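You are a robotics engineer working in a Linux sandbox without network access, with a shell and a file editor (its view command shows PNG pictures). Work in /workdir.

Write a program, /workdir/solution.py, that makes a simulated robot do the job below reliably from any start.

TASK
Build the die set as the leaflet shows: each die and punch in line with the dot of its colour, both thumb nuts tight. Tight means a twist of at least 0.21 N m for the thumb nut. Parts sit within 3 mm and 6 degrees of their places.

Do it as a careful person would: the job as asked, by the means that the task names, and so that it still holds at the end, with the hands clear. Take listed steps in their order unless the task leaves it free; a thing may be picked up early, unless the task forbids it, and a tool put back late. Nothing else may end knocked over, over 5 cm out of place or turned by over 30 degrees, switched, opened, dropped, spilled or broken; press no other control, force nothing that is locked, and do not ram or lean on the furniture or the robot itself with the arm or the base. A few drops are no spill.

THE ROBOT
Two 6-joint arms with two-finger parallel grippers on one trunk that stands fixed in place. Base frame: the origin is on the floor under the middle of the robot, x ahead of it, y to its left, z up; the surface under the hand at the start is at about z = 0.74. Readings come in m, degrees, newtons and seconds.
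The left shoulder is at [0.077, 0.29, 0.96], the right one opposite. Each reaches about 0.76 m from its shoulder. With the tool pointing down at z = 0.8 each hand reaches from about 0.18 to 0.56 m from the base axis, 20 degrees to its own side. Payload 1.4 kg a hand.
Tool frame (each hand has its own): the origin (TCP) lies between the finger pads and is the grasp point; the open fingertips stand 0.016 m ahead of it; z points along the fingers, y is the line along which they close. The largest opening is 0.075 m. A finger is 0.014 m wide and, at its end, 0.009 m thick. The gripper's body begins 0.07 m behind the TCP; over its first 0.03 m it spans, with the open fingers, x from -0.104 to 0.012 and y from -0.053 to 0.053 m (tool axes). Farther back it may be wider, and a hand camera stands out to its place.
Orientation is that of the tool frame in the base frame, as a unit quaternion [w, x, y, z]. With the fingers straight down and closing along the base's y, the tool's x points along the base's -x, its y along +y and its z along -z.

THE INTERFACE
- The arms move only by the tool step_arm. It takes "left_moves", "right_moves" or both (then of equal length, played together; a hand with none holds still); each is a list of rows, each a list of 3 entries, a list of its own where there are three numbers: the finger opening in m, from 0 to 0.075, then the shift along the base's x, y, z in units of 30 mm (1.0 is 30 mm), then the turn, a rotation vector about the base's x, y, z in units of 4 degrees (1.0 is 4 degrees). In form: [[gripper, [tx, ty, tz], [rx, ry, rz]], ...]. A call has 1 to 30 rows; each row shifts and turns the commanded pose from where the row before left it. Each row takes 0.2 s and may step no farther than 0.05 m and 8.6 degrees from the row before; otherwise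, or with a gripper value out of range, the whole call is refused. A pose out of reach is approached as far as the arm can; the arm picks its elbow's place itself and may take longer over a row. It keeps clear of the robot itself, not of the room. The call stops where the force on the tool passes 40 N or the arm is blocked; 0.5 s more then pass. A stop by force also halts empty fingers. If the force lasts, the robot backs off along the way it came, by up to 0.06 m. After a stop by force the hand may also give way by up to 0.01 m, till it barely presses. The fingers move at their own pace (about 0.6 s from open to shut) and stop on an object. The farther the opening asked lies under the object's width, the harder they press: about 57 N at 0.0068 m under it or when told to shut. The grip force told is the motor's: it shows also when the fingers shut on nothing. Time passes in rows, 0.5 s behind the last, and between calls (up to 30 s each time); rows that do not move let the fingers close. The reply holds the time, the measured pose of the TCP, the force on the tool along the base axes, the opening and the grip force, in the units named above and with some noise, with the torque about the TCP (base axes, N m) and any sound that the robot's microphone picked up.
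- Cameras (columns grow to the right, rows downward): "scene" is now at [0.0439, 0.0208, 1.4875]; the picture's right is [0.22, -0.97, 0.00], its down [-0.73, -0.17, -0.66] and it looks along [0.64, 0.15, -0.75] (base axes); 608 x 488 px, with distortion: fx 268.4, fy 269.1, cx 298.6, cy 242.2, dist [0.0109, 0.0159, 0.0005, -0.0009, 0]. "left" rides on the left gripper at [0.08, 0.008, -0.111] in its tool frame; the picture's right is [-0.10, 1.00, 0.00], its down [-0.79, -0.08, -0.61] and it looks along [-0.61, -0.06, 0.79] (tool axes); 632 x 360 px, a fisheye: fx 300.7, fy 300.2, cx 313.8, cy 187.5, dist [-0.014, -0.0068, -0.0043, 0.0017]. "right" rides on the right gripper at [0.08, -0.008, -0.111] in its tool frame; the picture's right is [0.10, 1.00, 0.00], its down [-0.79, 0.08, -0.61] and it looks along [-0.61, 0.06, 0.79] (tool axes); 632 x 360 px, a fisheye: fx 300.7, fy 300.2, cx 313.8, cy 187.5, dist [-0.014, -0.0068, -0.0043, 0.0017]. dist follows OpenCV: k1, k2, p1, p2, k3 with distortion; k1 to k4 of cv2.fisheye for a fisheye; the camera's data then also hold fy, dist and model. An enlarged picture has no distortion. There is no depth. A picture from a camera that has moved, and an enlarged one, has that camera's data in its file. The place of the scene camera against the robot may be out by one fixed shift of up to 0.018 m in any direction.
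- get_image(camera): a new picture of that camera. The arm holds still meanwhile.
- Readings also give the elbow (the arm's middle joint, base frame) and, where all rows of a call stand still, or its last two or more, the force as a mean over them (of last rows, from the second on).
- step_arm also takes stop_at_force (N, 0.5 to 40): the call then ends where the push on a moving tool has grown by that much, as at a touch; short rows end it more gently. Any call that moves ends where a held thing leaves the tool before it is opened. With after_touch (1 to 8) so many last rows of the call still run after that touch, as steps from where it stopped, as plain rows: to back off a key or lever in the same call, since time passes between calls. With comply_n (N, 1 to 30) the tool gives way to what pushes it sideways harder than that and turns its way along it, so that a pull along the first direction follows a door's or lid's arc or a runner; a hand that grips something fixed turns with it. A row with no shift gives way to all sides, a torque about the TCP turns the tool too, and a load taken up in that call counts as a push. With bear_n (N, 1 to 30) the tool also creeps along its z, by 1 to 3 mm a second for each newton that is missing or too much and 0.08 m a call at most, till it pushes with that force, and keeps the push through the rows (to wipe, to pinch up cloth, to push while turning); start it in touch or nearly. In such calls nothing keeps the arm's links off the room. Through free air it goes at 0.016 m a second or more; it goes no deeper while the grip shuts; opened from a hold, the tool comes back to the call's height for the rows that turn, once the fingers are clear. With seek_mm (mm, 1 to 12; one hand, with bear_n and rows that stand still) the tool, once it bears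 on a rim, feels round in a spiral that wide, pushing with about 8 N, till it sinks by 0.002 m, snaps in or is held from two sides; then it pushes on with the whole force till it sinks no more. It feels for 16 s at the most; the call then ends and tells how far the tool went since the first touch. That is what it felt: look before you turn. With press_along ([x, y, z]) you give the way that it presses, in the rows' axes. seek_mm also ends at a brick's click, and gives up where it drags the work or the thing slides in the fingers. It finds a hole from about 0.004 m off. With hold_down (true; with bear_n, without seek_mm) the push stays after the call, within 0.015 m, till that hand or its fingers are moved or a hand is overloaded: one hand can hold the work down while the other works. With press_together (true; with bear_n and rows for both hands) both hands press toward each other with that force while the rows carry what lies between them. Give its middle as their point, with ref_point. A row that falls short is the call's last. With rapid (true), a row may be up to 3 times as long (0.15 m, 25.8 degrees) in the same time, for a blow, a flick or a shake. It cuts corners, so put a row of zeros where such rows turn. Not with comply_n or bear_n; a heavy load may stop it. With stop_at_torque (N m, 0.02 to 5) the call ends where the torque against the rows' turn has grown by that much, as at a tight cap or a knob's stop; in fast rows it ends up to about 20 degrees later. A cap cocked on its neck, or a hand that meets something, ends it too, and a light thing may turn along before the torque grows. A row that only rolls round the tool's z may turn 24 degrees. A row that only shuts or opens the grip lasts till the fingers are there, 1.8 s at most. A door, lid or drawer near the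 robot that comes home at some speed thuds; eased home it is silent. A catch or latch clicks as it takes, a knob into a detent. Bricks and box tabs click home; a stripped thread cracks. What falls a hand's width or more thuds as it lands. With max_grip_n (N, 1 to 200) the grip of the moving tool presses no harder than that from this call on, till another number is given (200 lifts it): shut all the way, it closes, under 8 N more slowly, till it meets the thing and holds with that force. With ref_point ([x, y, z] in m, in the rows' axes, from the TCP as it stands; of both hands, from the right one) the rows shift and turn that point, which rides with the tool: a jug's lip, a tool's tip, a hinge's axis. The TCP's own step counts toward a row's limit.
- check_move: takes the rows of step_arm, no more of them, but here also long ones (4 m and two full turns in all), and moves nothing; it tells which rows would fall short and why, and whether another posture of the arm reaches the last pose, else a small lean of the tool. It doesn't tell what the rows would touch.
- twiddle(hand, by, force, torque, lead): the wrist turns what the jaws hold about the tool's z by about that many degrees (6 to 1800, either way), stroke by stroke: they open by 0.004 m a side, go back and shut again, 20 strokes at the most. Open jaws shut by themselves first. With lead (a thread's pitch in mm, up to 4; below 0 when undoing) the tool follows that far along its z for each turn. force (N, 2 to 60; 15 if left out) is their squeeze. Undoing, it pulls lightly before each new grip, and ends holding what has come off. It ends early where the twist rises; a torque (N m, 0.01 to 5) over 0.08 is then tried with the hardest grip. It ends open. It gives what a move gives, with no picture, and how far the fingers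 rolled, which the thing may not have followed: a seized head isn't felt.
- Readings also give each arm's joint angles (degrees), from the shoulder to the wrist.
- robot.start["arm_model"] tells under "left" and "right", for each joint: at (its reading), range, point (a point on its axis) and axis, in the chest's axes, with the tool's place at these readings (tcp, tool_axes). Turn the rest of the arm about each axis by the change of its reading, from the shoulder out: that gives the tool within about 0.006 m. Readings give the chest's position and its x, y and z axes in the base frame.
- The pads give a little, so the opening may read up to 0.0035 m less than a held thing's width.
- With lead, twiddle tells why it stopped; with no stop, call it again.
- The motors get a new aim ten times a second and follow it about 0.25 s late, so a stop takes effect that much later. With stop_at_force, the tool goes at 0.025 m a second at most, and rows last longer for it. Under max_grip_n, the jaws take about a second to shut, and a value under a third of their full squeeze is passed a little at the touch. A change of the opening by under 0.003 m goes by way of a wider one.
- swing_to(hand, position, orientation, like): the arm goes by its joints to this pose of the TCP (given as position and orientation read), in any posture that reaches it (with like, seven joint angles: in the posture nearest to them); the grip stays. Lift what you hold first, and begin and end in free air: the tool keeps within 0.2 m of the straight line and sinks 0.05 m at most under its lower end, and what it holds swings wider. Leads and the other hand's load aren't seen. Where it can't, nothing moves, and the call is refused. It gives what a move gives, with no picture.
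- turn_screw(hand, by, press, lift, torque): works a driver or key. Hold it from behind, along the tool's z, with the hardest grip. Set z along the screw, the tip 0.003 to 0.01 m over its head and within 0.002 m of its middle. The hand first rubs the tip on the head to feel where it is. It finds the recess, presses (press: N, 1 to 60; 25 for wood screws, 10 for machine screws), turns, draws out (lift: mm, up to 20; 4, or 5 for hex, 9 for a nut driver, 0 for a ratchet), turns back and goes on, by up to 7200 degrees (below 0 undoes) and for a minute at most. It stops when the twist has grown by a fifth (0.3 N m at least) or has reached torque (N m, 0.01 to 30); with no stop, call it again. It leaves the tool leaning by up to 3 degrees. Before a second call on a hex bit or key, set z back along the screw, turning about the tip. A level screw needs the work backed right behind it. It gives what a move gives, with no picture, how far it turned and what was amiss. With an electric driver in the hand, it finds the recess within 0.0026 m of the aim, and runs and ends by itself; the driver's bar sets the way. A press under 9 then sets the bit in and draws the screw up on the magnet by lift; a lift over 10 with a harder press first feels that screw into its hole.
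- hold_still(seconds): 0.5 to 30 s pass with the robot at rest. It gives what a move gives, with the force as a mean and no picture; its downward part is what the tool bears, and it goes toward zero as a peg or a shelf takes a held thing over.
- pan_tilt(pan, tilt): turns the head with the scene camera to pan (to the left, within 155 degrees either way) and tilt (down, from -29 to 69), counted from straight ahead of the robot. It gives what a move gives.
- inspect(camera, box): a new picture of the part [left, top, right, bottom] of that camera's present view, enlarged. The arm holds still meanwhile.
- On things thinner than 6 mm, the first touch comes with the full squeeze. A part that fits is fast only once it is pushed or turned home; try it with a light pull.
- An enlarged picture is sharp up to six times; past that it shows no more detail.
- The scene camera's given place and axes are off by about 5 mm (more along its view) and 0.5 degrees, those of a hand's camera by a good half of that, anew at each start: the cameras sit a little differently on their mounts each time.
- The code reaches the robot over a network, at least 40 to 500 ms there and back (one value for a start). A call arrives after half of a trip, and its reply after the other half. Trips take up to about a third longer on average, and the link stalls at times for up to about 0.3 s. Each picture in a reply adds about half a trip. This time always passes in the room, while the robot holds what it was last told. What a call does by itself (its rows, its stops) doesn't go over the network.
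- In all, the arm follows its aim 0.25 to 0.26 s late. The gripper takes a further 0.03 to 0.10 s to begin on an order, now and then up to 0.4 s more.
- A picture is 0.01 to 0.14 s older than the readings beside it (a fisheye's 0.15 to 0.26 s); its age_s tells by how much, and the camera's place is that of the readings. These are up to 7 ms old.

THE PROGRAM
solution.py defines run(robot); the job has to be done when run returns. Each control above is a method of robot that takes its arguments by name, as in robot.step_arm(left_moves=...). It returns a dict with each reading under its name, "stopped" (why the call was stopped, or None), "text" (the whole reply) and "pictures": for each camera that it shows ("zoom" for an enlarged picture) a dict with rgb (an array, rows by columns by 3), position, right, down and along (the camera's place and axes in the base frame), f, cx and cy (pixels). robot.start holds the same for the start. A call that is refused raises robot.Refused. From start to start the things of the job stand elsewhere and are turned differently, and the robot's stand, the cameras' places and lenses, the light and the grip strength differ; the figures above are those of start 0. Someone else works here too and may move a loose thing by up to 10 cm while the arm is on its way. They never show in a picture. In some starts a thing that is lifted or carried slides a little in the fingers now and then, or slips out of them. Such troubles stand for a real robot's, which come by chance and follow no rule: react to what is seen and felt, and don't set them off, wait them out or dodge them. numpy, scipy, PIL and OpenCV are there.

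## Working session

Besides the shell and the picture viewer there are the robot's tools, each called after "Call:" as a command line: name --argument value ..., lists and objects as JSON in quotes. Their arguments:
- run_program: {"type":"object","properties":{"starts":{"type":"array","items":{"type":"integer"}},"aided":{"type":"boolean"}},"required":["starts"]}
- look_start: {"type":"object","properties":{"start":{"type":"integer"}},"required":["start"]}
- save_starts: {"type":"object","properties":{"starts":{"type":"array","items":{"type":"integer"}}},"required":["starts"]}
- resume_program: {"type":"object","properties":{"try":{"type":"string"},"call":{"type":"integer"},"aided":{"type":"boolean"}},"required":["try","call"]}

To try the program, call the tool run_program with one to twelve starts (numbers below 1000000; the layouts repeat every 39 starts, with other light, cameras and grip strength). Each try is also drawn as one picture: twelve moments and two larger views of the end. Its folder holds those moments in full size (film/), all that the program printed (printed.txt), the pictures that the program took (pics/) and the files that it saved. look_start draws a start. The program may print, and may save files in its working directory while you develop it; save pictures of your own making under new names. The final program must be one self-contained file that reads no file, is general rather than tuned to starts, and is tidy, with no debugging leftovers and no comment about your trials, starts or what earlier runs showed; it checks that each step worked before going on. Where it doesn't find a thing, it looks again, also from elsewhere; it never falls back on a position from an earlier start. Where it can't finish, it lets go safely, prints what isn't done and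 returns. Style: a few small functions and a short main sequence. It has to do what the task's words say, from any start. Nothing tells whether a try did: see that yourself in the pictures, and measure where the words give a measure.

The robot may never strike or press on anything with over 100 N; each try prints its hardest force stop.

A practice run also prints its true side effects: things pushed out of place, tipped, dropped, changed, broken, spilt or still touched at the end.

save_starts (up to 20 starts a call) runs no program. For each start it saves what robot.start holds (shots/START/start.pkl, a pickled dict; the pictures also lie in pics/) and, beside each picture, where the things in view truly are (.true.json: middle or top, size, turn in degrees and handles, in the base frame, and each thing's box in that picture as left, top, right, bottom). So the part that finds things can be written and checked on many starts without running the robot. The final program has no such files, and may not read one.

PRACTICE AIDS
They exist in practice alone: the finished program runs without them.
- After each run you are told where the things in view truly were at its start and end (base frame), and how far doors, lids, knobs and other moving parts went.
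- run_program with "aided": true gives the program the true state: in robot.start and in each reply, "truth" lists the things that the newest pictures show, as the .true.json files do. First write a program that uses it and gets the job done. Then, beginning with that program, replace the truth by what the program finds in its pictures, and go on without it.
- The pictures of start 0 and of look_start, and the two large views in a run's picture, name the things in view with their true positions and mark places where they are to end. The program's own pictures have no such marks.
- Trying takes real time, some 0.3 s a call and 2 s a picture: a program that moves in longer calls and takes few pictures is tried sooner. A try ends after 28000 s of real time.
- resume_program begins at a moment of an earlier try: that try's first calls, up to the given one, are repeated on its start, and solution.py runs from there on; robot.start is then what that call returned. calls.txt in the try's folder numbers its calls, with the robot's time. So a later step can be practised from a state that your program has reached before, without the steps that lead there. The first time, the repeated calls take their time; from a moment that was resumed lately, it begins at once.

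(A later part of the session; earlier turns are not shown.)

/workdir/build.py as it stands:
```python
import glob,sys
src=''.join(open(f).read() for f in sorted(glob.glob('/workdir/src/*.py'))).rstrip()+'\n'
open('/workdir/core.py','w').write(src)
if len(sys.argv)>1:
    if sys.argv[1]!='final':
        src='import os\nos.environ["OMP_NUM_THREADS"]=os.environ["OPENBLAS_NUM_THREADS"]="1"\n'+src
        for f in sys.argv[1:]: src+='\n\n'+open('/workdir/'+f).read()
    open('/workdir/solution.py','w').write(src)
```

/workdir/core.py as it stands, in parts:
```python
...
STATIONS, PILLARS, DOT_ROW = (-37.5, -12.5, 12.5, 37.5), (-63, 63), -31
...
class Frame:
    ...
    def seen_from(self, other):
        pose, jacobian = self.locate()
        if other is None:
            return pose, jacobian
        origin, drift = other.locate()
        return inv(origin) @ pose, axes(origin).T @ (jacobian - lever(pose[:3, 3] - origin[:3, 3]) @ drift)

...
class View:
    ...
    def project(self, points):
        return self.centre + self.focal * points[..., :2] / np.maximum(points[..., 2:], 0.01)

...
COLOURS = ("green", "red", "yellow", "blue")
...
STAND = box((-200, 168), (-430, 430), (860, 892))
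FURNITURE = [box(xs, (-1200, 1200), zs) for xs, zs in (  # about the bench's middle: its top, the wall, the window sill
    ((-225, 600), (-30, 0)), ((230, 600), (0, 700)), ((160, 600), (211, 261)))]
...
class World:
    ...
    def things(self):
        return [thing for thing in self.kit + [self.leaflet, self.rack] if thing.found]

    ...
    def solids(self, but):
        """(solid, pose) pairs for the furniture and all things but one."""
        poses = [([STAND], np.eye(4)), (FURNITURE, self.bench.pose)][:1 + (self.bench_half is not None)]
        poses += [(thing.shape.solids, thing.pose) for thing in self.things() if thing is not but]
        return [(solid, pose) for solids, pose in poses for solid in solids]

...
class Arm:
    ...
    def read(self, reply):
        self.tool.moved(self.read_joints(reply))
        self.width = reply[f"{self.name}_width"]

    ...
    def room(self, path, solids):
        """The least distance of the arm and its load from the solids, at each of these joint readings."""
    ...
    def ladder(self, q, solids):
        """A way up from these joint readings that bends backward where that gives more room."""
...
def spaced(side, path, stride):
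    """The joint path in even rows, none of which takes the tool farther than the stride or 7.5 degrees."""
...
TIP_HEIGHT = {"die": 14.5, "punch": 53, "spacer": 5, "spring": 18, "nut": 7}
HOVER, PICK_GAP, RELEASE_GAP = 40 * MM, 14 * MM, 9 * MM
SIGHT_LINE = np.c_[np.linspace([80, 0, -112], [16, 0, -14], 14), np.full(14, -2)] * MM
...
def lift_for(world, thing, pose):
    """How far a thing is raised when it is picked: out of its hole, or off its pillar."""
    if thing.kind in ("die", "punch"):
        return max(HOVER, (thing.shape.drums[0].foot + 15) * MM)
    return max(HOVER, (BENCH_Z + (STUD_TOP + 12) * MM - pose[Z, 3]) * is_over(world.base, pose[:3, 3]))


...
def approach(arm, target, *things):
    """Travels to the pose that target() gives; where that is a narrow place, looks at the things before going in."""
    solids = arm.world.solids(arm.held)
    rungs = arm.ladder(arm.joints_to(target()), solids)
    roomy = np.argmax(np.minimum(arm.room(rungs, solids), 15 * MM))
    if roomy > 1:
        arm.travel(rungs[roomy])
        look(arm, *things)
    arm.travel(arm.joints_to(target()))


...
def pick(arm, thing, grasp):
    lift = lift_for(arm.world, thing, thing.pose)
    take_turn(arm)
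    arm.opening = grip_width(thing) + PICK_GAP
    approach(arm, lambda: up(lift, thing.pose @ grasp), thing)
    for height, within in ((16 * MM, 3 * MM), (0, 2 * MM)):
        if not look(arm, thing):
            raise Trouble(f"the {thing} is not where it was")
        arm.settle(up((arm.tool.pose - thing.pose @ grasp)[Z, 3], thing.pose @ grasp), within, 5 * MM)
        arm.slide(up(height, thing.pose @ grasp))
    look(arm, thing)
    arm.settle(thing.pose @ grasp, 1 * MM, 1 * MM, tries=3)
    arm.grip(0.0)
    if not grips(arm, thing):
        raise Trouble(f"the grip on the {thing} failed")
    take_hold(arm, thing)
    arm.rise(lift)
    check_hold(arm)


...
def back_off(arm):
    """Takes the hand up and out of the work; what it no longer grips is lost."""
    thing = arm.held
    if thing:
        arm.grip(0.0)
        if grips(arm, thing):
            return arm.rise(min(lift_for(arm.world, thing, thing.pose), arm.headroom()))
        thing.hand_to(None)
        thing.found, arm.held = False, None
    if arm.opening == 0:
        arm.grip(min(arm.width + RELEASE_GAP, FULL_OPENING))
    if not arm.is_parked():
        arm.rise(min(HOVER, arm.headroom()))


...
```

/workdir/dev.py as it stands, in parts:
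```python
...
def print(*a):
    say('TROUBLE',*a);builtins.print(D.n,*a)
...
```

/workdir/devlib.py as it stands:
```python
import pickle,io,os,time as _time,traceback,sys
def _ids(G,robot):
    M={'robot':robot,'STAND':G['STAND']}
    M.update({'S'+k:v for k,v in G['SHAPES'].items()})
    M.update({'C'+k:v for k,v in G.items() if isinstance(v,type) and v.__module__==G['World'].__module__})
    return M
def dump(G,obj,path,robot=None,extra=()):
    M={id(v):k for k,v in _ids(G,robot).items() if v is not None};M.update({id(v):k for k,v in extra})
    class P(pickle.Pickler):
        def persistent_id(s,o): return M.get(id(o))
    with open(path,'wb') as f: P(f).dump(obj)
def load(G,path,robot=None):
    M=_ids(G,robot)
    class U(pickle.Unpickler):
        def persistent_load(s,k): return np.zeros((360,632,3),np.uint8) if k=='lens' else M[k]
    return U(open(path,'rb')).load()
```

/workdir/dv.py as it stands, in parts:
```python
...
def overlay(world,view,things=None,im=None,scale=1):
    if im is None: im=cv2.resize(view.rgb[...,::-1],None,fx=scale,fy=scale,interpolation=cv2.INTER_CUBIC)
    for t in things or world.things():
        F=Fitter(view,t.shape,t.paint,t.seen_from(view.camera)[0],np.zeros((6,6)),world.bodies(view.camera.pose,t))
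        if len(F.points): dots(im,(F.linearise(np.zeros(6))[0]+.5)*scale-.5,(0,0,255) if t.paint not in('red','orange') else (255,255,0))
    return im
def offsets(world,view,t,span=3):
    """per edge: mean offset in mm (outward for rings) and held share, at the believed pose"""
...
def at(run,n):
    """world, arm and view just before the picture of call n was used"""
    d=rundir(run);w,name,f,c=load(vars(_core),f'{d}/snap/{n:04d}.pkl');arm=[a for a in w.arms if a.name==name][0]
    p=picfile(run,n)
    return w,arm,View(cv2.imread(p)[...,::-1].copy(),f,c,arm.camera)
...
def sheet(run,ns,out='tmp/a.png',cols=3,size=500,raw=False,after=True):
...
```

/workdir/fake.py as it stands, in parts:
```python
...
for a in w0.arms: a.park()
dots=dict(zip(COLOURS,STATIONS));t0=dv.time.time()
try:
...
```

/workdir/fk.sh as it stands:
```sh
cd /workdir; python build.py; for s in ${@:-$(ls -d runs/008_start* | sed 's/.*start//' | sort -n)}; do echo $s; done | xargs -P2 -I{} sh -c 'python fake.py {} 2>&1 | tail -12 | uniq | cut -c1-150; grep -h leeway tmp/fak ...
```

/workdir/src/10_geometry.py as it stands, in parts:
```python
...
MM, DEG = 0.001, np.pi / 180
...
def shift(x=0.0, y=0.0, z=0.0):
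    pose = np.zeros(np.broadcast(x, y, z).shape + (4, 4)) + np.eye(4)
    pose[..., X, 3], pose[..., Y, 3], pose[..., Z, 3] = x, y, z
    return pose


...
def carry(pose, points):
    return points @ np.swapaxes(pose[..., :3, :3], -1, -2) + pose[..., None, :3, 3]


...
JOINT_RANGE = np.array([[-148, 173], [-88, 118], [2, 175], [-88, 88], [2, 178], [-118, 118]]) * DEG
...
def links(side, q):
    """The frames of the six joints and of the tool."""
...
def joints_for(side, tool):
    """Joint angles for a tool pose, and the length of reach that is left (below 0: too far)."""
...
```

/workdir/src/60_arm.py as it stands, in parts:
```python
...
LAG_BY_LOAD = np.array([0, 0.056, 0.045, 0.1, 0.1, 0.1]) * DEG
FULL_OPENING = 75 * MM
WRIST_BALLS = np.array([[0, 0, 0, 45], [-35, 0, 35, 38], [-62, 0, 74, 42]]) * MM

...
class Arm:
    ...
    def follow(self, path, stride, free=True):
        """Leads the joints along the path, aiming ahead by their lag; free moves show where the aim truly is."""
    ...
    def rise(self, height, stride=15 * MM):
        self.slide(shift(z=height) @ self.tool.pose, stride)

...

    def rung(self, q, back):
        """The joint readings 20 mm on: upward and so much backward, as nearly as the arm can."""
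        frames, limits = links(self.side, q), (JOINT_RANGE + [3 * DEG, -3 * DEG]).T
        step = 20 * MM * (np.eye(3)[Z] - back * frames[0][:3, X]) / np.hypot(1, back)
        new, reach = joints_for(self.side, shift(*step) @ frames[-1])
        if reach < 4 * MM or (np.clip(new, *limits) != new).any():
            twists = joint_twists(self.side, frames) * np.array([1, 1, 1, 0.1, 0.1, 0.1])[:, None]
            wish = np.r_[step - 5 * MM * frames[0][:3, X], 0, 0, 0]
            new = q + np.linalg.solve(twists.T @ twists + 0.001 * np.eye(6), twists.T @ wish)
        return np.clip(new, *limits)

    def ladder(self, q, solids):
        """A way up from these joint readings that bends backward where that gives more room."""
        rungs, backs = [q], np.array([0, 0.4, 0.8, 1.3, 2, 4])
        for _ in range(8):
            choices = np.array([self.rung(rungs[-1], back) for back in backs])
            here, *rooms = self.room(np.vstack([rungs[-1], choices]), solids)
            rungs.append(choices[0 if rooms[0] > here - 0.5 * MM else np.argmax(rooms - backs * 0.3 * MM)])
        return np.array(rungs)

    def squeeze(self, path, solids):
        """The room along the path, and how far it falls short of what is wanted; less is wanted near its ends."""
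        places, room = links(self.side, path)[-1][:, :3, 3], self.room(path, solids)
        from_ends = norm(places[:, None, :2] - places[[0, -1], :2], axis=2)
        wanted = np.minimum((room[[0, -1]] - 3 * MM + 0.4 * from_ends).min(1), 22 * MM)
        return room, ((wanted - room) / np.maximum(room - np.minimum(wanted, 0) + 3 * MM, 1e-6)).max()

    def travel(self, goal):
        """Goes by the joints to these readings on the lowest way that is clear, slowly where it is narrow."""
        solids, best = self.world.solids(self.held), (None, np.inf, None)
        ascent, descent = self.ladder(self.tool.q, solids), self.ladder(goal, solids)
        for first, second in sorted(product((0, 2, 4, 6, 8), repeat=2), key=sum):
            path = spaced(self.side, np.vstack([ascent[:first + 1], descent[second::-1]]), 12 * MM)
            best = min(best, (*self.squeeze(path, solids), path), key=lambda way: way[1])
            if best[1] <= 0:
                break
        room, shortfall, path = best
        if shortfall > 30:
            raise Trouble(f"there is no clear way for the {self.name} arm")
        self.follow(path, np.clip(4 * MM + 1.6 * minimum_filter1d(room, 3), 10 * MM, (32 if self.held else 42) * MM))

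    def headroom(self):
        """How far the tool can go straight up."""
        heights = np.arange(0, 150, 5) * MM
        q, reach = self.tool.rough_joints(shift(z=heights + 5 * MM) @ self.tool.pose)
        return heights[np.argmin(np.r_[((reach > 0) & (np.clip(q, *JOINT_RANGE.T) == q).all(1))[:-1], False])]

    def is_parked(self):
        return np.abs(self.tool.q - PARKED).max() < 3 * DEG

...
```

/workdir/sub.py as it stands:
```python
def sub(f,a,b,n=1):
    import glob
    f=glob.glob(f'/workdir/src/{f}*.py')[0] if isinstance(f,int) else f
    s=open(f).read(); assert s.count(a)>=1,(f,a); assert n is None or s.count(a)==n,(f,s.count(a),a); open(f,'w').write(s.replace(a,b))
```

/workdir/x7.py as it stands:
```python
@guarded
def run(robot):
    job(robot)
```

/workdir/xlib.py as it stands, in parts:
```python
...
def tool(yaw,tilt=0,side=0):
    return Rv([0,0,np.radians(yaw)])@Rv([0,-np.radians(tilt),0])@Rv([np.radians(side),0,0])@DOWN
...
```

```bash
cd /workdir && grep -B12 -A12 TROUBLE tmp/fake7/dev.log | cut -c1-150 | grep -v "over\|slide"; grep -B8 -A8 TROUBLE tmp/fake5/dev.log | cut -c1-150| grep -v "over\|slide"; grep -B3 -A3 leeway tmp/fake11/dev.log | cut -c1-150
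```

```text
 167  232.1 PICK bronze spacer right tilt 42 roll 0 [-5.1 -4.6 21.3]
 168  235.8   travel left [-85. -10. 110.  80.  90.   0.] miss [-0. -0.  0. -0.  0. -0.]
 169  241.6   travel right [ 26.1  44.   88.7   5.9  79.3 -12.1] miss [ 0.  0. -0. -0. -0.  0.]
 171  244.3   travel right [ 26.1  58.4  66.   14.6  79.3 -12.1] miss [-0.  0. -0.  0. -0.  0.]
 171  244.3  leeway 0.6 room 2.2
 177  249.6  grip 0.0 -> 21.0 0
 179  251.4 hold [ 0.   0.   0.1 -0.   0.  -0. ]
 179  251.4 PUT bronze spacer silver base [63.  0. 24.]
 179  251.4  release 0.0
 179  251.4 TROUBLE there is no clear way for the right arm
 180  252.9 grip 0.0 -> 21.0 0
 181  254.5 plan cost 4.9 1.8s
 181  254.5 PUT bronze spacer None [303.5 132.3 740. ]
 181  254.5  release 0.0
 183  262.5   travel right [ 60.5  38.2 110.9 -11.6  89.1  -1. ] miss [-0. -0. -0.  0. -0.  0.]
 183  262.5  leeway 0.6 room -25.0
  23   54.9  leeway 0.3 room -1.3
  29   60.2  grip 0.0 -> 18.0 0
  31   61.8 hold [-7.9 -1.6  1.5  6.2 -0.6 -2. ]
  31   61.8 PUT green die None [351.7 105.7 740. ]
  31   61.8  release 0.0
  31   61.8 TROUBLE there is no clear way for the right arm
  32   63.3 grip 0.0 -> 18.0 0
  33   64.9 plan cost 5.5 1.8s
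  33   64.9 PUT green die None [351.7 105.8 740. ]
  33   64.9  release 0.0
  34   71.1   travel right [ 55.1  36.7 125.7 -39.9  90.4  -1.5] miss [ 0. -0.  0.  0.  0.  0.]
 291  398.7 PUT purple spring None [385.8  45.4 740. ]
 291  398.7  release 0.0
 292  405.6   travel right [ 50.7  31.  128.6 -33.5  98.8  -2. ] miss [ 0.  0. -0.  0.  0.  0.]
 292  405.6  leeway 1.6 room -11.6
 293  405.6  over [-0.1 -0.1 18. ] entry 0 L0.0
 294  407.5  slide 14.5 miss [ 0.   0.  -0.1  0.   0.   0. ] F [0, 0, 0]
 295  407.5  over [-0.  -0.   3.6] entry 0 L0.0
```

```bash
cd /workdir && cat > fk_hook.py <<'E'
_t0=Arm.travel
def _tv(arm,goal):
    try: _t0(arm,goal)
    except Trouble:
        w=arm.world;S=w.solids(arm.held);names={id(so):str(x) for x in w.things() for so in x.shape.solids};names.update({id(so):n for so,n in zip(FURNITURE+[STAND],['top','wall','sill','stand'])})
        for q in(arm.tool.q,goal):
            R=arm.ladder(q,S);builtins.print((links(arm.side,R)[-1][:,:3,3].T/MM).round()[[0,2]].tolist());R=spaced(arm.side,R,.012);builtins.print(arm.room(R,S)/MM)
            builtins.print([names[id(S[np.argmin([arm.room(r[None],[x])[0] for x in S])][0])] for r in R])
        builtins.print(np.array(D.lee)*[1,1000]);sys.exit()
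Arm.travel=_tv
E
python - <<'E'
from sub import sub
sub('fake.py',"dots=dict(zip(COLOURS,STATIONS));","if os.environ.get('HOOK'): exec(open('/workdir/'+os.environ['HOOK']).read())\ndots=dict(zip(COLOURS,STATIONS));")
E
HOOK=fk_hook.py python fake.py 7 2>&1 | tr -s ' \n' ' ' | cut -c1-2000 & HOOK=fk_hook.py python fake.py 5 2>&1 | tr -s ' \n' ' '| cut -c1-2000 > tmp/o5; wait; echo; cat tmp/o5
```

```text
[[595.0, 578.0, 560.0, 543.0, 543.0, 543.0, 543.0, 543.0, 543.0], [805.0, 810.0, 815.0, 819.0, 839.0, 859.0, 879.0, 899.0, 919.0]] [ 1.1 -1.9 3.8 9.5 11.9 21.9 24.2 24.3 24.1 24.1 24. 24. 24. 25. 25. ] ['sill', 'sill', 'sill', 'sill', 'sill', 'sill', 'sill', 'sill', 'sill', 'sill', 'sill', 'sill', 'sill', 'stand', 'stand'] [[313.0, 313.0, 313.0, 313.0, 310.0, 308.0, 306.0, 304.0, 302.0], [911.0, 931.0, 951.0, 971.0, 991.0, 1010.0, 1030.0, 1049.0, 1068.0]] [20.6 25. 25. 25. 25. 25. 25. 25. 25. 25. 25. 25. 25. 25. 25. ] ['silver base', 'stand', 'stand', 'stand', 'stand', 'stand', 'stand', 'stand', 'stand', 'stand', 'stand', 'stand', 'stand', 'stand', 'stand'] [[59589.8 -37.6] [58704. -36.7] [40452.5 -18.5] [57788.7 -35.8] [41159.2 -19.2] [25054.2 -3.1] [55251.7 -33.3] [40320.5 -18.3] [ 4519.8 -3. ] [ 4580.3 -3.1] [53356.2 -31.4] [36934. -14.9] [ 4569.1 -3.1] [ 4573.5 -3.1] [ 4546.5 -3.1] [34873. -12.9] [ 103.1 -3. ] [ 4563.6 -3.1] [ 4609. -3.2] [ 4521.2 -3. ] [ 4522.8 -3. ] [ 4522.3 -3. ] [ 4586.5 -3.1] [ 4541.9 -3. ] [ 311.4 -3. ]] 

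[[652.0, 639.0, 639.0, 639.0, 639.0, 639.0, 639.0, 627.0, 627.0], [812.0, 828.0, 848.0, 868.0, 888.0, 908.0, 928.0, 944.0, 964.0]] [ 1.3 -5.6 2.6 3.8 3.6 3.5 3.3 8. 11.6 14. 14.6 18.5 23.5 25. 25. ] ['silver holder', 'silver holder', 'silver holder', 'sill', 'sill', 'sill', 'sill', 'sill', 'sill', 'sill', 'sill', 'sill', 'sill', 'sill', 'stand'] [[341.0, 341.0, 341.0, 341.0, 341.0, 341.0, 341.0, 341.0, 341.0], [790.0, 810.0, 830.0, 850.0, 870.0, 890.0, 910.0, 930.0, 950.0]] [19.2 25. 25. 25. 25. 25. 25. 25. 25. 25. 25. 25. 25. 25. 25. ] ['top', 'stand', 'stand', 'stand', 'stand', 'stand', 'stand', 'stand', 'stand', 'stand', 'stand', 'stand', 'stand', 'stand', 'stand'] [[53118.6 -31.1] [48964.1 -27. ] [44147.2 -22.1] [44484.1 -22.5] [37886.7 -15.9] [38901.5 -16.9] [42585. -20.6] [32953.5 -11. ] [31803.4 -9.8] [33790. -11.8] [39216.1 -17.2] [30146.9 -8.1] [27030.4 -5. ] [27193.7 -5.2] [ 7142.3 -4.5] [26522.6 -4.5] [ 7132.1 -4.5] [ 7024.8 -4.4] [ 7066.7 -4.5] [ 7062.7 -4.5] [ 7025.1 -4.4] [ 7075.9 -4.5] [ 7052.5 -4.5] [ 7168. -4.5] [ 7175.4 -4.5]] 
```

```bash
cd /workdir && python - <<'E'
from sub import sub
s=open('src/60_arm.py').read()
a=s.index('    def rung(self, q, back):');b=s.index('    def squeeze(self')
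s=s[:a]+'''    def ladder(self, q, solids):
        """A way up from these joint readings: straight if that is clear, else bending back to where there is room."""
        frames, (ups, backs) = links(self.side, q), np.mgrid[:21, :21] * RUNG
        poses = shift(-backs * frames[0][X, X], -backs * frames[0][Y, X], ups) @ frames[-1]
        limits = np.minimum(JOINT_RANGE[:, 0] + [0, 0, 20 * DEG, 0, 0, 0], q), np.maximum(JOINT_RANGE[:, 1] - 3 * DEG, q)
        cells = np.clip(joints_for(self.side, poses)[0], *limits)
        room = self.room(cells[:, 0], solids)
        if (room > min(room[0] - 1 * MM, 15 * MM)).all():
            return cells[:, 0]
        room = self.room(cells.reshape(-1, 6), solids).reshape(ups.shape)
        tolls = 1 + (12 * MM / np.maximum(room - min(room[0, 0], 0) + 1 * MM, 0.05 * MM)) ** 2
        ways = {(0, 0): (0, [(0, 0)])}
        for i, j in list(np.ndindex(ups.shape))[1:]:
            cost, way = min(ways[cell] for cell in ((i - 1, j), (i, j - 1), (i - 1, j - 1)) if cell in ways)
            ways[i, j] = cost + tolls[i, j], way + [(i, j)]
        return np.array([cells[cell] for cell in min(ways[len(ups) - 1, j] for j in range(len(ups)))[1]])

'''+s[b:]
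a=s.index('    def headroom(self):');b=s.index('    def is_parked(self')
s=s[:a]+'''    def climb(self, height):
        self.follow(self.ladder(self.tool.q, self.world.solids(self.held))[:2 + int(height / RUNG)], 12 * MM)

'''+s[b:]
open('src/60_arm.py','w').write(s)
sub(60,'''        for first, second in sorted(product((0, 2, 4, 6, 8), repeat=2), key=sum):
            path = spaced(self.side, np.vstack([ascent[:first + 1], descent[second::-1]]), 12 * MM)
''','''        for out, back in sorted(product(range(0, len(ascent), 5), range(0, len(descent), 5)), key=sum):
            path = spaced(self.side, np.vstack([ascent[:out + 1], descent[back::-1]]), 10 * MM)
''')
sub(60,'FULL_OPENING = 75 * MM\n','FULL_OPENING, RUNG = 75 * MM, 8 * MM\n')
sub(80,'''    if roomy > 1:
''','''    if roomy > 3:
''')
sub(80,'''            return arm.rise(min(lift_for(arm.world, thing, thing.pose), arm.headroom()))
''','''            return arm.climb(lift_for(arm.world, thing, thing.pose))
''')
sub(80,'''        arm.rise(min(HOVER, arm.headroom()))
''','''        arm.climb(HOVER)
''')
sub(70,'HOVER, PICK_GAP, RELEASE_GAP = 40 * MM,','HOVER, PICK_GAP, RELEASE_GAP = 30 * MM,')
sub(80,'for height, within in ((16 * MM, 3 * MM)','for height, within in ((14 * MM, 3 * MM)')
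E
bash fk.sh
```

```text
0 calls 530 sim 683s cpu 31s picks 18
195:3.5/2.2 204:2.9/3.3 
2 calls 538 sim 673s cpu 32s picks 19

3 calls 456 sim 543s cpu 16s picks 15

5 calls 546 sim 685s cpu 27s picks 19
23:1.7/0.2 32:1.9/-0.3 
7 calls 489 sim 598s cpu 18s picks 16
172:0.3/3.6 181:0.8/4.4 247:0.5/8.0 
9 calls 472 sim 597s cpu 18s picks 15
195:0.8/10.8 222:0.3/2.4 232:0.3/-2.8 
300 there is no clear way for the left arm
10 calls 495 sim 632s cpu 23s picks 16
292:1.2/8.4 
11 calls 553 sim 730s cpu 47s picks 19
296:0.9/-4.5 
12 calls 525 sim 674s cpu 38s picks 18

324 the silver punch plate cannot be reached
326 the silver punch plate cannot be reached
FAIL the silver punch plate is not in its place
16 calls 326 sim 428s cpu 27s picks 11

13 calls 537 sim 678s cpu 44s picks 19

18 calls 498 sim 612s cpu 38s picks 17
21:0.4/13.0 
```

```bash
cd /workdir && python build.py dev.py x7.py
```

```text
(no output)
```

Call:
run_program --starts '[0,3,13]' --aided true

```text
start 0: the program ran to its end; ended at 416 s after 323 calls; force stops 0; side effects: none; picture: runs/022_start0/film.png
truly, at the start (base frame, m): die set base middle [0.438, 0.145, 0.804], turned -70.0 degrees; green die middle [0.385, -0.012, 0.752], turned 67.0 degrees; green punch middle [0.537, -0.145, 0.777], turned -102.0 degrees; red die middle [0.502, -0.097, 0.798], turned -102.0 degrees; red punch middle [0.52, -0.223, 0.777], turned -102.0 degrees; yellow die middle [0.477, -0.214, 0.798], turned -102.0 degrees; yellow punch middle [0.545, -0.106, 0.777], turned -102.0 degrees; blue die middle [0.647, -0.099, 0.752], turned -85.0 degrees; blue punch middle [0.528, -0.184, 0.777], turned -102.0 degrees; black stripper plate middle [0.498, 0.553, 0.756], turned -88.0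 degrees; silver punch plate middle [0.574, 0.555, 0.757], turned -88.0 degrees; orange top plate middle [0.416, 0.6, 0.758], turned 86.0 degrees; bronze spacer middle [0.721, -0.112, 0.748], turned 26.0 degrees; purple spring middle [0.505, -0.307, 0.756], turned -63.0 degrees; bronze spacer middle [0.646, -0.244, 0.748], turned -6.0 degrees; purple spring middle [0.494, -0.017, 0.756], turned 74.0 degrees
truly, at the end (base frame, m): die set base middle [0.438, 0.145, 0.804], turned -70.0 degrees; green die middle [0.426, 0.181, 0.764], turned 88.0 degrees; green punch middle [0.537, -0.145, 0.777], turned -102.0 degrees; red die middle [0.434, 0.157, 0.764], turned -61.0 degrees; red punch middle [0.52, -0.223, 0.777], turned -102.0 degrees; yellow die middle [0.441, 0.128, 0.77], turned -90.0 degrees; yellow punch middle [0.545, -0.106, 0.777], turned -102.0 degrees; blue die middle [0.647, -0.099, 0.752], turned -85.0 degrees; blue punch middle [0.528, -0.184, 0.777], turned -102.0 degrees; black stripper plate middle [0.498, 0.553, 0.756], turned -88.0 degrees; silver punch plate middle [0.574, 0.555, 0.757], turned -88.0 degrees; orange top plate middle [0.416, 0.6, 0.758], turned 86.0 degrees; bronze spacer middle [0.721, -0.112, 0.748], turned 26.0 degrees; purple spring middle [0.505, -0.307, 0.756], turned -63.0 degrees; bronze spacer middle [0.646, -0.244, 0.748], turned -6.0 degrees; purple spring middle [0.494, -0.017, 0.756], turned 74.0 degrees
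267 the yellow die is not where it was put
275 the yellow die cannot be reached
283 the yellow die cannot be reached
291 the yellow die cannot be reached
299 the yellow die cannot be reached
307 the yellow die cannot be reached
315 the yellow die cannot be reached
323 the yellow die cannot be reached
EXC 323 Trouble('the yellow die is not in its place')
cpu 59

start 3: the program ran to its end; ended at 273 s after 232 calls; force stops 0; side effects: none; picture: runs/022_start3/film.png
truly, at the start (base frame, m): die set base middle [0.319, 0.273, 0.804], turned -65.0 degrees; green die middle [0.279, -0.067, 0.752], turned 142.0 degrees; green punch middle [0.39, -0.103, 0.777], turned -100.0 degrees; red die middle [0.353, -0.056, 0.798], turned -100.0 degrees; red punch middle [0.376, -0.182, 0.777], turned -100.0 degrees; yellow die middle [0.333, -0.174, 0.798], turned -100.0 degrees; yellow punch middle [0.396, -0.064, 0.777], turned -100.0 degrees; blue die middle [0.262, -0.213, 0.752], turned -152.0 degrees; blue punch middle [0.383, -0.142, 0.777], turned -100.0 degrees; black stripper plate middle [0.367, 0.618, 0.756], turned -96.0 degrees; silver punch plate middle [0.442, 0.611, 0.757], turned -96.0 degrees; orange top plate middle [0.258, 0.529, 0.752], turned 119.0 degrees; bronze spacer middle [0.275, -0.015, 0.748], turned 86.0 degrees; purple spring middle [0.284, 0.057, 0.756], turned -159.0 degrees; bronze spacer middle [0.258, -0.112, 0.748], turned 165.0 degrees; purple spring middle [0.344, 0.082, 0.756], turned 30.0 degrees
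truly, at the end (base frame, m): die set base middle [0.319, 0.273, 0.804], turned -65.0 degrees; green die middle [0.303, 0.307, 0.764], turned -123.0 degrees; green punch middle [0.39, -0.103, 0.777], turned -100.0 degrees; red die middle [0.314, 0.285, 0.764], turned -74.0 degrees; red punch middle [0.376, -0.182, 0.777], turned -100.0 degrees; yellow die middle [0.325, 0.266, 0.771], turned 132.0 degrees; yellow punch middle [0.396, -0.064, 0.777], turned -100.0 degrees; blue die middle [0.262, -0.213, 0.752], turned -152.0 degrees; blue punch middle [0.383, -0.142, 0.777], turned -100.0 degrees; black stripper plate middle [0.367, 0.618, 0.756], turned -96.0 degrees; silver punch plate middle [0.442, 0.611, 0.757], turned -96.0 degrees; orange top plate middle [0.258, 0.529, 0.752], turned 119.0 degrees; bronze spacer middle [0.275, -0.015, 0.748], turned 86.0 degrees; purple spring middle [0.284, 0.057, 0.756], turned -159.0 degrees; bronze spacer middle [0.258, -0.112, 0.748], turned 165.0 degrees; purple spring middle [0.344, 0.082, 0.756], turned 30.0 degrees
116 the yellow die is not seen in the hand
210 the yellow die is not where it was put
216 the yellow die cannot be reached
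220 the yellow die cannot be reached
224 the yellow die cannot be reached
228 the yellow die cannot be reached
232 the yellow die cannot be reached
EXC 232 Trouble('the yellow die is not in its place')
cpu 51

start 13: the program ran to its end; ended at 516 s after 351 calls; force stops 1, the hardest at 40 N; side effects: ds die red is still touched; picture: runs/022_start13/film.png
truly, at the start (base frame, m): die set base middle [0.491, 0.184, 0.804], turned 97.0 degrees; green die middle [0.377, -0.227, 0.752], turned -106.0 degrees; green punch middle [0.58, -0.245, 0.777], turned -96.0 degrees; red die middle [0.541, -0.2, 0.798], turned -96.0 degrees; red punch middle [0.571, -0.325, 0.777], turned -96.0 degrees; yellow die middle [0.527, -0.32, 0.798], turned -96.0 degrees; yellow punch middle [0.584, -0.205, 0.777], turned -96.0 degrees; blue die middle [0.452, -0.423, 0.752], turned -103.0 degrees; blue punch middle [0.575, -0.285, 0.777], turned -96.0 degrees; black stripper plate middle [0.488, 0.429, 0.756], turned -77.0 degrees; silver punch plate middle [0.561, 0.447, 0.757], turned -77.0 degrees; orange top plate middle [0.385, 0.447, 0.758], turned 95.0 degrees; bronze spacer middle [0.391, 0.164, 0.748], turned -172.0 degrees; purple spring middle [0.423, -0.254, 0.756], turned 111.0 degrees; bronze spacer middle [0.376, 0.106, 0.748], turned -146.0 degrees; purple spring middle [0.544, -0.405, 0.756], turned -111.0 degrees
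truly, at the end (base frame, m): die set base middle [0.488, 0.182, 0.804], turned 99.0 degrees; green die middle [0.494, 0.145, 0.764], turned 103.0 degrees; green punch middle [0.58, -0.245, 0.777], turned -96.0 degrees; red die middle [0.405, 0.044, 0.782], turned -78.0 degrees; red punch middle [0.571, -0.325, 0.777], turned -96.0 degrees; yellow die middle [0.527, -0.32, 0.798], turned -96.0 degrees; yellow punch middle [0.584, -0.205, 0.777], turned -96.0 degrees; blue die middle [0.452, -0.423, 0.752], turned -103.0 degrees; blue punch middle [0.575, -0.285, 0.777], turned -96.0 degrees; black stripper plate middle [0.488, 0.429, 0.756], turned -77.0 degrees; silver punch plate middle [0.561, 0.447, 0.757], turned -77.0 degrees; orange top plate middle [0.385, 0.447, 0.758], turned 95.0 degrees; bronze spacer middle [0.391, 0.164, 0.748], turned -172.0 degrees; purple spring middle [0.423, -0.254, 0.756], turned 111.0 degrees; bronze spacer middle [0.376, 0.106, 0.748], turned -146.0 degrees; purple spring middle [0.544, -0.405, 0.756], turned -111.0 degrees
48 the left arm stopped in row 6 (left hand): the force on the tool passed its limit at 40 N (the readings are from after the stop); the commanded pose is now the measured one
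150 the red die cannot be put down as it is held
177 the red die cannot be put down as it is held
211 the red die cannot be put down as it is held
237 the red die cannot be put down as it is held
268 the red die cannot be put down as it is held
296 the red die cannot be put down as it is held
324 the red die cannot be put down as it is held
351 the red die cannot be put down as it is held
EXC 351 Trouble('the red die is not in its place')
cpu 68
```

```bash
cd /workdir; cat > lg.sh <<'E'
# lg.sh run from to [grep -v pattern]
awk -v a=$2 -v b=$3 '$1>=a && $1<=b' /workdir/runs/$1*/dev.log | grep -v "${4:-XXXX}" | sed 's/  */ /g; s/\[ /[/g; s/ \]/]/g' | cut -c1-${W:-130}
E
grep -h "PICK\|PUT\|release\|result\|TROUBLE\|hold \|grip" runs/022_start3/dev.log | sed 's/  */ /g' | cut -c1-100 | head -32; bash lg.sh 022_start3 122 150 "holder\|plate\|base"
```

```text
 27 48.4 PICK green die left tilt -10 roll 0 [-0.3 -0.9 32. ]
 42 64.3 grip 0.0 -> 16.6 53.1
 44 65.7 hold [ 0.3 0.3 1. -0.1 -1.1 0. ]
 44 65.7 PUT green die silver base [-37.5 0. 12. ]
 44 65.7 release 0.0
 57 81.8 grip 28.0 -> 28.5 0.0
 59 83.2 result green die [ 0.1 -0.1 -0. ] L0.2
 59 83.2 PICK red die left tilt -20 roll 0 [-1.2 2.1 32.4]
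 67 96.0 grip 0.0 -> 17.2 53.1
 69 97.6 hold [ 0.2 0.1 -0.6 -0.1 0.5 -0.3]
 69 97.6 PUT red die silver base [-12.5 0. 12. ]
 69 97.6 release 7.0
 81 111.2 grip 28.0 -> 28.2 0.0
 83 112.6 result red die [ 0.4 0.2 -0. ] L0.2
 83 112.6 PICK yellow die left tilt 28 roll 0 [ 2.4 3.9 31.9]
 90 122.2 grip 0.0 -> 17.2 53.0
 92 123.8 hold [-2.3 -0.1 1.4 -0. -1.2 0.1]
 92 123.8 PUT yellow die silver base [12.5 0. 12. ]
 92 123.8 release 0.0
 116 150.0 TROUBLE the yellow die is not seen in the hand
 117 151.4 grip 0.0 -> 17.2 53.3
 118 153.0 PUT yellow die None [360.6 459.7 740. ]
 118 153.0 release 0.0
 131 170.0 grip 28.0 -> 28.4 0.0
 133 171.4 result yellow die [ 1. 1.6 -1.2] L0.4
 138 175.0 PICK yellow die left tilt 10 roll 0 [ 0.3 1.9 31.8]
 147 186.4 grip 0.0 -> 17.2 53.2
 149 187.8 hold [-1.4 -0.1 1.3 -0. -0.3 -0. ]
 149 187.8 PUT yellow die silver base [12.5 0. 12. ]
 149 187.8 release 7.0
 162 201.3 grip 28.0 -> 28.1 0.1
 164 202.8 result yellow die [-1.2 0.9 4.9] L9.3
 122 161.8 slide 1.2 miss [0.2 -0.3 0.5 -0.1 -0.1 -0.3] F [2.7, 1.2, -1.5]
 123 161.8 see yellow die 0.76 d [-0.2 0. 0.2 0. -0.1 0.] sd[0.3 0.1 0.5] f893
 123 161.8 over [0.8 0.6 2.] entry 0 L0.2
 124 163.3 slide 1.8 miss [0.7 0.5 1.1 0. -0.2 -0.1] F [-1.1, -0.2, -2.4]
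 125 164.3 slide 1.4 miss [0.6 0.5 1.1 0. -0.2 -0.1] F [-0.8, -1.1, -4.1]
 126 165.3 slide 1.3 miss [0.5 0.4 1. 0. -0.2 -0.1] F [-1.7, -0.1, -3.6]
 127 166.3 slide 1.2 miss [0.1 0.7 0.2 0.1 -0. -0.] F [0.4, -0.4, -3.5]
 128 167.3 slide 0.7 miss [0.5 -0.3 0.4 -0.2 -0.2 -0.2] F [-0.7, 1.1, -2.1]
 129 168.6 slide 3.2 miss [-1. -0.5 -1.4 -0.4 0.4 0.] F [0.1, 1.1, 1.6]
 130 168.6 see yellow die 0.76 d [-0.1 0. 0.1 0. -0.1 0.] sd[0.3 0.1 0.4] f893
 130 168.6 over [-0.3 -2.3 2.] entry 0 L0.8
 131 170.0 grip 28.0 -> 28.4 0.0
 132 171.4 slide 25.0 miss [-1.4 -0.6 -1.6 -0.2 0.4 -0.] F [-0.5, 1.3, -3.4]
 133 171.4 see yellow die 0.74/0.75 d [3. 0.5 1.6 0.1 1.3 -0.] sd[0.4 0.2 0.9] f835
 133 171.4 result yellow die [1. 1.6 -1.2] L0.4
 134 175.0 travel left [-85. -10. 110. 80. 90. 0.] miss [-0.5 0.4 0.2 -0.3 -0.2 -0.3]
 138 175.0 see yellow die 0.91 d [-0.7 -0.2 -0.1 0. -0.3 -0.1] f1000
 138 175.0 see blue die 0.83 d [-0. -0. 0. 0. 0. -0.] f1000
 138 175.0 see green punch 0.89 d [0.1 0. 0. 0. -0. 0.] f1000
 138 175.0 see red punch 0.91 d [0.1 -0. 0. -0. -0. 0.] f1000
 138 175.0 see yellow punch 0.83 d [0.1 0. 0. 0. -0.1 0.] f1000
 138 175.0 see blue punch 0.91 d [0. -0. 0. -0. -0. -0.] f1000
 138 175.0 see bronze spacer 0.90 d [-0. -0. 0. 0. 0. -0.] f1000
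 138 175.0 see purple spring 0.95 d [0. -0. 0. 0. 0. 0.] f1000
 138 175.0 see black nut 0.84 d [0. -0. 0. 0. 0. 0.] f1000
 138 175.0 see bronze spacer 0.90 d [0. -0. 0. 0. 0. 0.] f1000
 138 175.0 see purple spring 0.91 d [-0. -0.1 0. 0. 0. -0.] f1000
 138 175.0 see black nut 0.73/0.75 d [0. 0. 0. 0. 0. 0.] f1000
 138 175.0 plan cost 7.8 0.4s
 138 175.0 PICK yellow die left tilt 10 roll 0 [0.3 1.9 31.8]
 139 180.1 travel left [-27.9 26.7 113.8 27.3 92.5 13.6] miss [-0. 0.4 0.2 -0.1 -0. 0.]
 140 180.1 see yellow die 0.69 d [-0.6 0.9 -0.1 0. -0.2 -0.1] sd[0.4 0.1 0.7] f849
 141 181.6 slide 18.8 miss [-2.1 -0.5 -1.6 -0.2 0.4 0.2] F [0.2, -0.7, 1.3]
 142 181.6 see yellow die 0.68 d [-0.3 0.2 -0.2 -0. -0.1 -0.] sd[0.4 0.1 0.6] f873
 143 182.9 slide 2.0 miss [0.7 -0.1 -0.6 -0.3 -0.3 -0.1] F [1.2, 1.0, -2.2]
 144 184.1 slide 15.9 miss [-1.2 -0.4 -0.5 -0.3 0.3 0.1] F [0.2, -0.2, 2.5]
 145 184.1 see yellow die 0.66 d [-0.1 -0.1 0.1 0. 0.1 0.] sd[0.4 0.1 0.5] f896
 146 185.4 slide 1.2 miss [-0.4 -0.2 0.3 -0.2 0. 0.] F [-4.2, -3.2, 1.6]
 147 186.4 grip 0.0 -> 17.2 53.2
 148 187.8 slide 30.0 miss [-0.9 -0.4 1. 0. -0.1 0.] F [0.6, 0.6, -2.1]
 149 187.8 see yellow die 0.63/0.80 d [-1.9 -0.1 1.9 -0. -0.4 0.] sd[0.5 0.1 0.9] f1383
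 149 187.8 hold [-1.4 -0.1 1.3 -0. -0.3 -0.]
 149 187.8 release 7.0
 150 191.0 travel left [5.8 3.6 129.1 43.4 99.6 83.4] miss [-0.3 0.2 0. -0.2 0.2 0.]
```

```bash
cd /workdir && bash lg.sh 022_start3 90 117 "holder\|plate" ; bash lg.sh 022_start3 151 164 "holder\|plate"
```

```text
 90 122.2 grip 0.0 -> 17.2 53.0
 91 123.8 slide 30.0 miss [-0.7 0.3 4.9 -0.8 -0.4 -0.1] F [0.4, 0.7, -3.2]
 92 123.8 see yellow die 0.75/0.83 d [-1.4 -0.1 1.3 -0.1 -1. -0.] sd[0.3 0.1 0.5] f1376
 92 123.8 hold [-2.3 -0.1 1.4 -0. -1.2 0.1]
 92 123.8 PUT yellow die silver base [12.5 0. 12.]
 92 123.8 release 0.0
 93 129.8 travel left [0.2 1.2 144.7 15.9 68. -50.7] miss [-0.5 0.2 -0.1 0. -0.6 -0.6]
 94 129.8 see yellow die 0.62/0.73 d [-0.1 -0. 0.3 0. 0.1 0.] sd[0.3 0.1 0.5] f405
 94 129.8 see silver base 0.87 d [-0.8 -1.4 0.4 0.2 -0. 0.] sd[0.2 0.2 0.3] f405
 94 129.8 over [1.7 0.4 30.] entry 12 L0.7
 95 131.2 slide 14.6 miss [0.6 0.7 0.6 -0.1 -0.2 -0.2] F [0.7, -0.4, 2.3]
 96 132.2 slide 1.1 miss [1. 0.8 -0.2 0.1 -0.4 -0.1] F [3.3, -1.3, -2.8]
 97 133.2 slide 1.3 miss [0.1 -0.2 0.4 0.1 0.1 -0.2] F [0.8, 0.1, -0.6]
 98 133.2 see yellow die 0.93 d [-0.1 -0. 0.2 0. 0.1 0.] sd[0.3 0.1 0.5] f369
 98 133.2 see silver base 0.87 d [-0.6 0.2 -0.3 -0. -0.1 0.1] sd[0.2 0.2 0.3] f369
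 98 133.2 over [0.1 0.4 14.4] entry 12 L0.1
 99 135.0 slide 8.4 miss [-0.5 1.8 -2.2 0.5 0.2 0.2] F [-1.6, 1.0, 2.7]
 100 135.0 see yellow die 0.69/0.75 d [-0. -0. 0.1 0.1 0.1 0.1] sd[0.3 0.1 0.4] f367
 100 135.0 see silver base 0.86 d [0.2 -0.3 0.3 0.1 0. -0.] sd[0.2 0.2 0.3] f367
 100 135.0 over [-1.5 -1.7 8.5] entry 12 L0.5
 101 136.5 slide 4.1 miss [1.6 0.7 -0.6 0.2 -0.2 -0.] F [-1.2, -1.2, -3.4]
 102 137.5 slide 1.8 miss [0.1 0.1 -0.6 -0.1 -0. 0.] F [-4.3, -0.1, 1.0]
 103 137.5 see yellow die 0.78 d [-0. -0. 0.1 0.1 0.1 0.2] sd[0.3 0.1 0.4] f368
 103 137.5 see silver base 0.86 d [-0.2 -0.3 0.3 0.1 -0.1 -0.] sd[0.2 0.2 0.3] f368
 103 137.5 over [0.2 0.1 12.7] entry 12 L0.3
 104 139.4 slide 12.7 miss [-0.1 0.4 -9.4 0.1 -0.1 0.2] F [-5.4, 0.0, 14.5]
 105 139.4 see yellow die 0.91 d [-0. -0. 0.1 0.1 0.2 0.1] sd[0.3 0.1 0.4] f367
 105 139.4 see silver base 0.83 d [0.6 0. 0.4 0. 0.1 -0.] sd[0.2 0.2 0.3] f367
 105 139.4 over [-0.6 -0.5 9.9] entry 12 L0.2
 106 141.0 slide 3.5 miss [1.5 0.3 -0.8 0. -0.3 0.] F [1.1, 0.0, -3.1]
 107 142.0 slide 1.8 miss [0.7 0.2 -0.5 -0. -0.1 0.] F [0.4, -0.2, 1.3]
 108 143.0 slide 0.8 miss [0.5 0.2 0.4 -0. -0.2 -0.] F [-2.1, 0.0, 0.3]
 109 144.0 slide 0.7 miss [0.3 0.3 0.1 0. -0.1 0.] F [-0.6, -0.7, -2.2]
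 110 144.0 see yellow die 0.74/0.90 d [1.3 -0.3 -0.9 0. 3.5 -0.9] sd[0.5 0.1 0.8] f365
 110 144.0 see silver base 0.81 d [-1.2 0.1 -0.2 0. -0.2 0.1] sd[0.2 0.2 0.3] f365
 110 144.0 over [0.6 2.5 12.8] entry 12 L3.8
 111 145.6 slide 0.7 miss [-0.8 0.4 -0.5 -0.1 -0.2 -0.3] F [4.7, -1.3, -0.7]
 112 146.6 slide 1.0 miss [-0.6 -0.5 -0.3 -0.2 -0.1 -0.3] F [2.8, -0.3, -0.3]
 113 147.6 slide 0.8 miss [0.1 0.5 -0. 0.1 0.1 0.1] F [3.3, -1.5, -3.7]
 114 148.6 slide 0.5 miss [0.2 0.1 0.4 0.1 0. 0.] F [-1.8, -1.4, 0.3]
 115 150.0 slide 9.1 miss [-0.1 0.5 -0.2 0.1 0.1 0.] F [-0.6, 0.6, 2.2]
 116 150.0 MISS yellow die 0.40/0.43 d [0. 0. 0. 0. 0. 0.] sd[0.5 0.1 0.8] f368
 116 150.0 MISS yellow die 0.40/0.40 d [0. 0. 0. 0. 0. 0.] sd[0.5 0.1 0.8] f368
 116 150.0 TROUBLE the yellow die is not seen in the hand
 117 151.4 grip 0.0 -> 17.2 53.3
 151 191.0 see silver base 0.90 d [0.5 0.7 1.1 -0.1 0. 0.1] sd[0.2 0.1 0.3] f494
 152 192.8 travel left [5.8 9.3 134. 32.8 99.6 83.3] miss [-0.1 0. 0.3 -0.6 -0.4 -0.1]
 153 192.8 see yellow die 0.87 d [0.1 -0. -0.1 0. -0.1 -0.] sd[0.4 0.1 0.7] f384
 153 192.8 see silver base 0.89 d [-1.3 -0.5 -0.8 0.1 -0.1 -0.1] sd[0.2 0.1 0.3] f384
 153 192.8 over [1.2 0.3 29.8] entry 12 L0.5
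 154 194.2 slide 14.3 miss [0.3 -0.2 -0.2 -0.1 0.2 0.1] F [2.0, -1.1, 1.4]
 155 194.2 see yellow die 0.86 d [0. -0. -0. 0. -0. -0.2] sd[0.4 0.1 0.6] f379
 155 194.2 see silver base 0.89 d [0.7 0. 0.2 -0. 0.1 0.1] sd[0.2 0.1 0.3] f379
 155 194.2 over [0.1 -0.9 16.] entry 12 L0.3
 156 195.6 slide 0.9 miss [1.6 -0.2 0.6 0.1 -0.5 0.2] F [-3.9, 0.7, -0.5]
 157 196.6 slide 1.7 miss [0.1 -0.6 0.3 -0.1 -0.1 0.] F [-0.3, 0.4, -1.5]
 158 197.6 slide 0.7 miss [-0.8 -0.1 0.2 -0. 0.1 0.] F [1.4, 0.0, -1.7]
 159 198.6 slide 0.8 miss [-0.2 0. 0.2 0. 0. -0.] F [3.2, -0.2, -1.2]
 160 200.0 slide 8.3 miss [-1.1 -0.6 -2.2 -0.3 0.3 0.] F [0.0, -0.8, 4.3]
 161 200.0 see yellow die 0.84 d [0. 0. 0. -0. 0.1 -0.] sd[0.3 0.1 0.6] f380
 161 200.0 see silver base 0.88 d [-0.2 0. 0.1 -0. 0. -0.] sd[0.2 0.1 0.3] f380
 161 200.0 over [-1.1 -0.7 9.3] entry 12 L0.4
 162 201.3 grip 28.0 -> 28.1 0.1
 163 202.8 slide 25.0 miss [-1.8 0.2 -0.1 -0. 0.2 0.] F [-0.6, 0.1, -2.3]
 164 202.8 see silver base 0.96 d [-0. 0.1 0.1 -0. 0. -0.] sd[0.2 0.1 0.3] f394
 164 202.8 see yellow die 0.21/0.79 d [-2.4 0.1 -4.6 6. 7. -1.1] sd[0.7 0.2 1.3] f394
 164 202.8 result yellow die [-1.2 0.9 4.9] L9.3
 164 202.8 plan cost 12.4 1.8s
 164 202.8 PICK yellow die left tilt 20 roll 0 [2.2 -2.6 32.1]
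```

```bash
cd /workdir && python - <<'E'
from dv import *
sheet('022_start3',[92,98,101,116,159,164],size=420)
E
```

```text
Traceback (most recent call last):
  File "<stdin>", line 2, in <module>
  File "/workdir/dv.py", line 50, in sheet
    w,arm,v=at(run,n)
            ~~^^^^^^^
  File "/workdir/dv.py", line 39, in at
    d=rundir(run);w,name,f,c=load(vars(_core),f'{d}/snap/{n:04d}.pkl');arm=[a for a in w.arms if a.name==name][0]
                             ~~~~^^^^^^^^^^^^^^^^^^^^^^^^^^^^^^^^^^^^^
  File "<string>", line 16, in load
FileNotFoundError: [Errno 2] No such file or directory: '/workdir/runs/022_start3/snap/0101.pkl'
```

```bash
cd /workdir && python - <<'E'
from dv import *
sheet('022_start3',[98,100,105,116,161,164],size=420)
E
```

```text
(no output)
```

View /workdir/tmp/a.png

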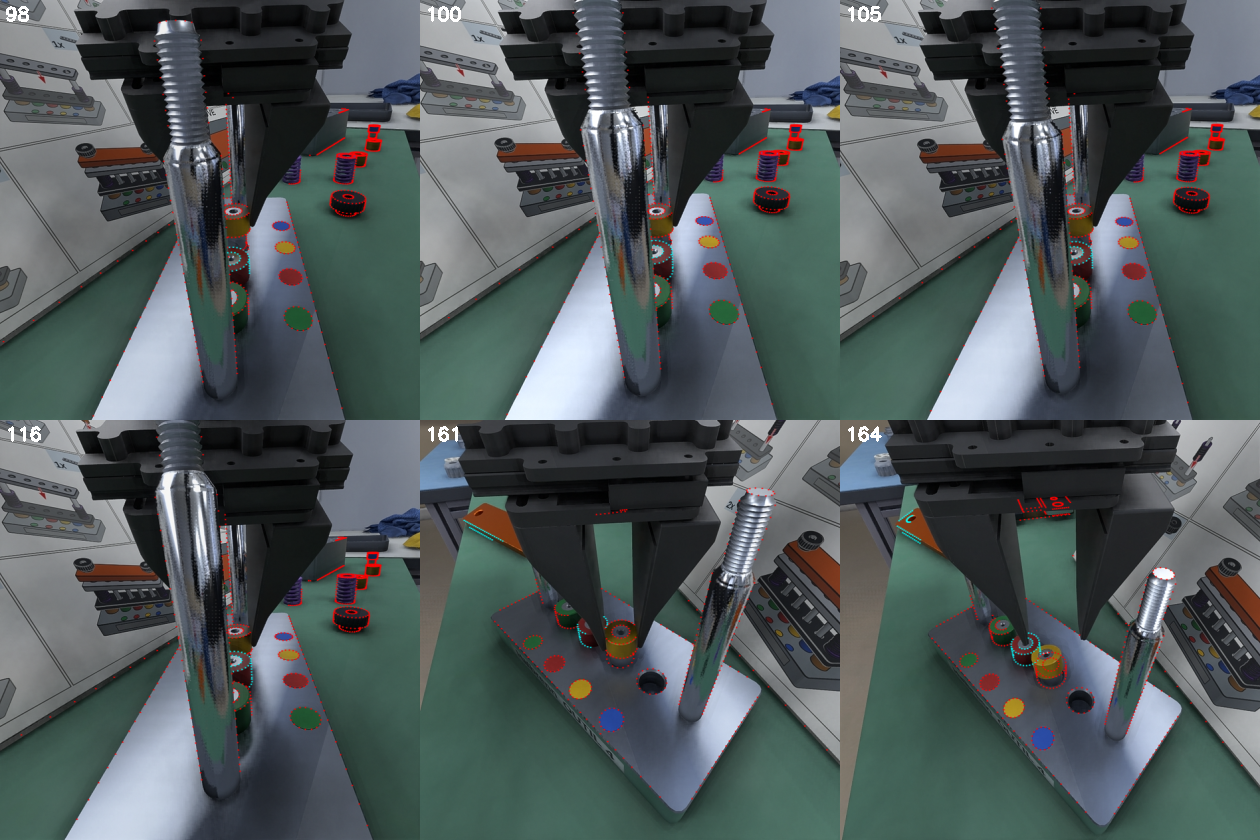

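```bash
cd /workdir && python - <<'E'
from dv import *
ims=[]
for n in(44,69,92,149):
    w,arm,v=at('022_start3',n);t=arm.held
    c=v.project(carry(t.seen_from(v.camera)[0],np.array([[0,0,.014]])))[0].astype(int)
    im=overlay(w,v,[t]);print(t,{k:np.round(x[:2],2).tolist() for k,x in offsets(w,v,t,6).items()})
    a=[x[c[1]-150:c[1]+150,c[0]-150:c[0]+150][::-1,::-1] for x in(v.rgb[...,::-1],im)];ims.append(np.vstack(a))
cv2.imwrite('tmp/a.png',np.hstack(ims))
E
```

```text
green die {0: [-0.04, 0.45], 1: [-0.13, 0.38], 2: [0.2, 0.42], 3: [-0.2, 0.75]}
red die {0: [-0.01, 1.0], 1: [-0.01, 1.0], 2: [-0.07, 1.0], 3: [0.4, 1.0], 5: [-0.01, 1.0]}
yellow die {0: [-0.12, 1.0], 1: [-0.02, 1.0], 2: [-0.54, 1.0], 3: [-0.0, 0.59], 6: [-0.04, 1.0], 7: [0.02, 1.0]}
yellow die {0: [0.1, 1.0], 1: [0.02, 1.0], 2: [-0.47, 1.0], 3: [-0.46, 0.25], 6: [0.02, 1.0]}
```

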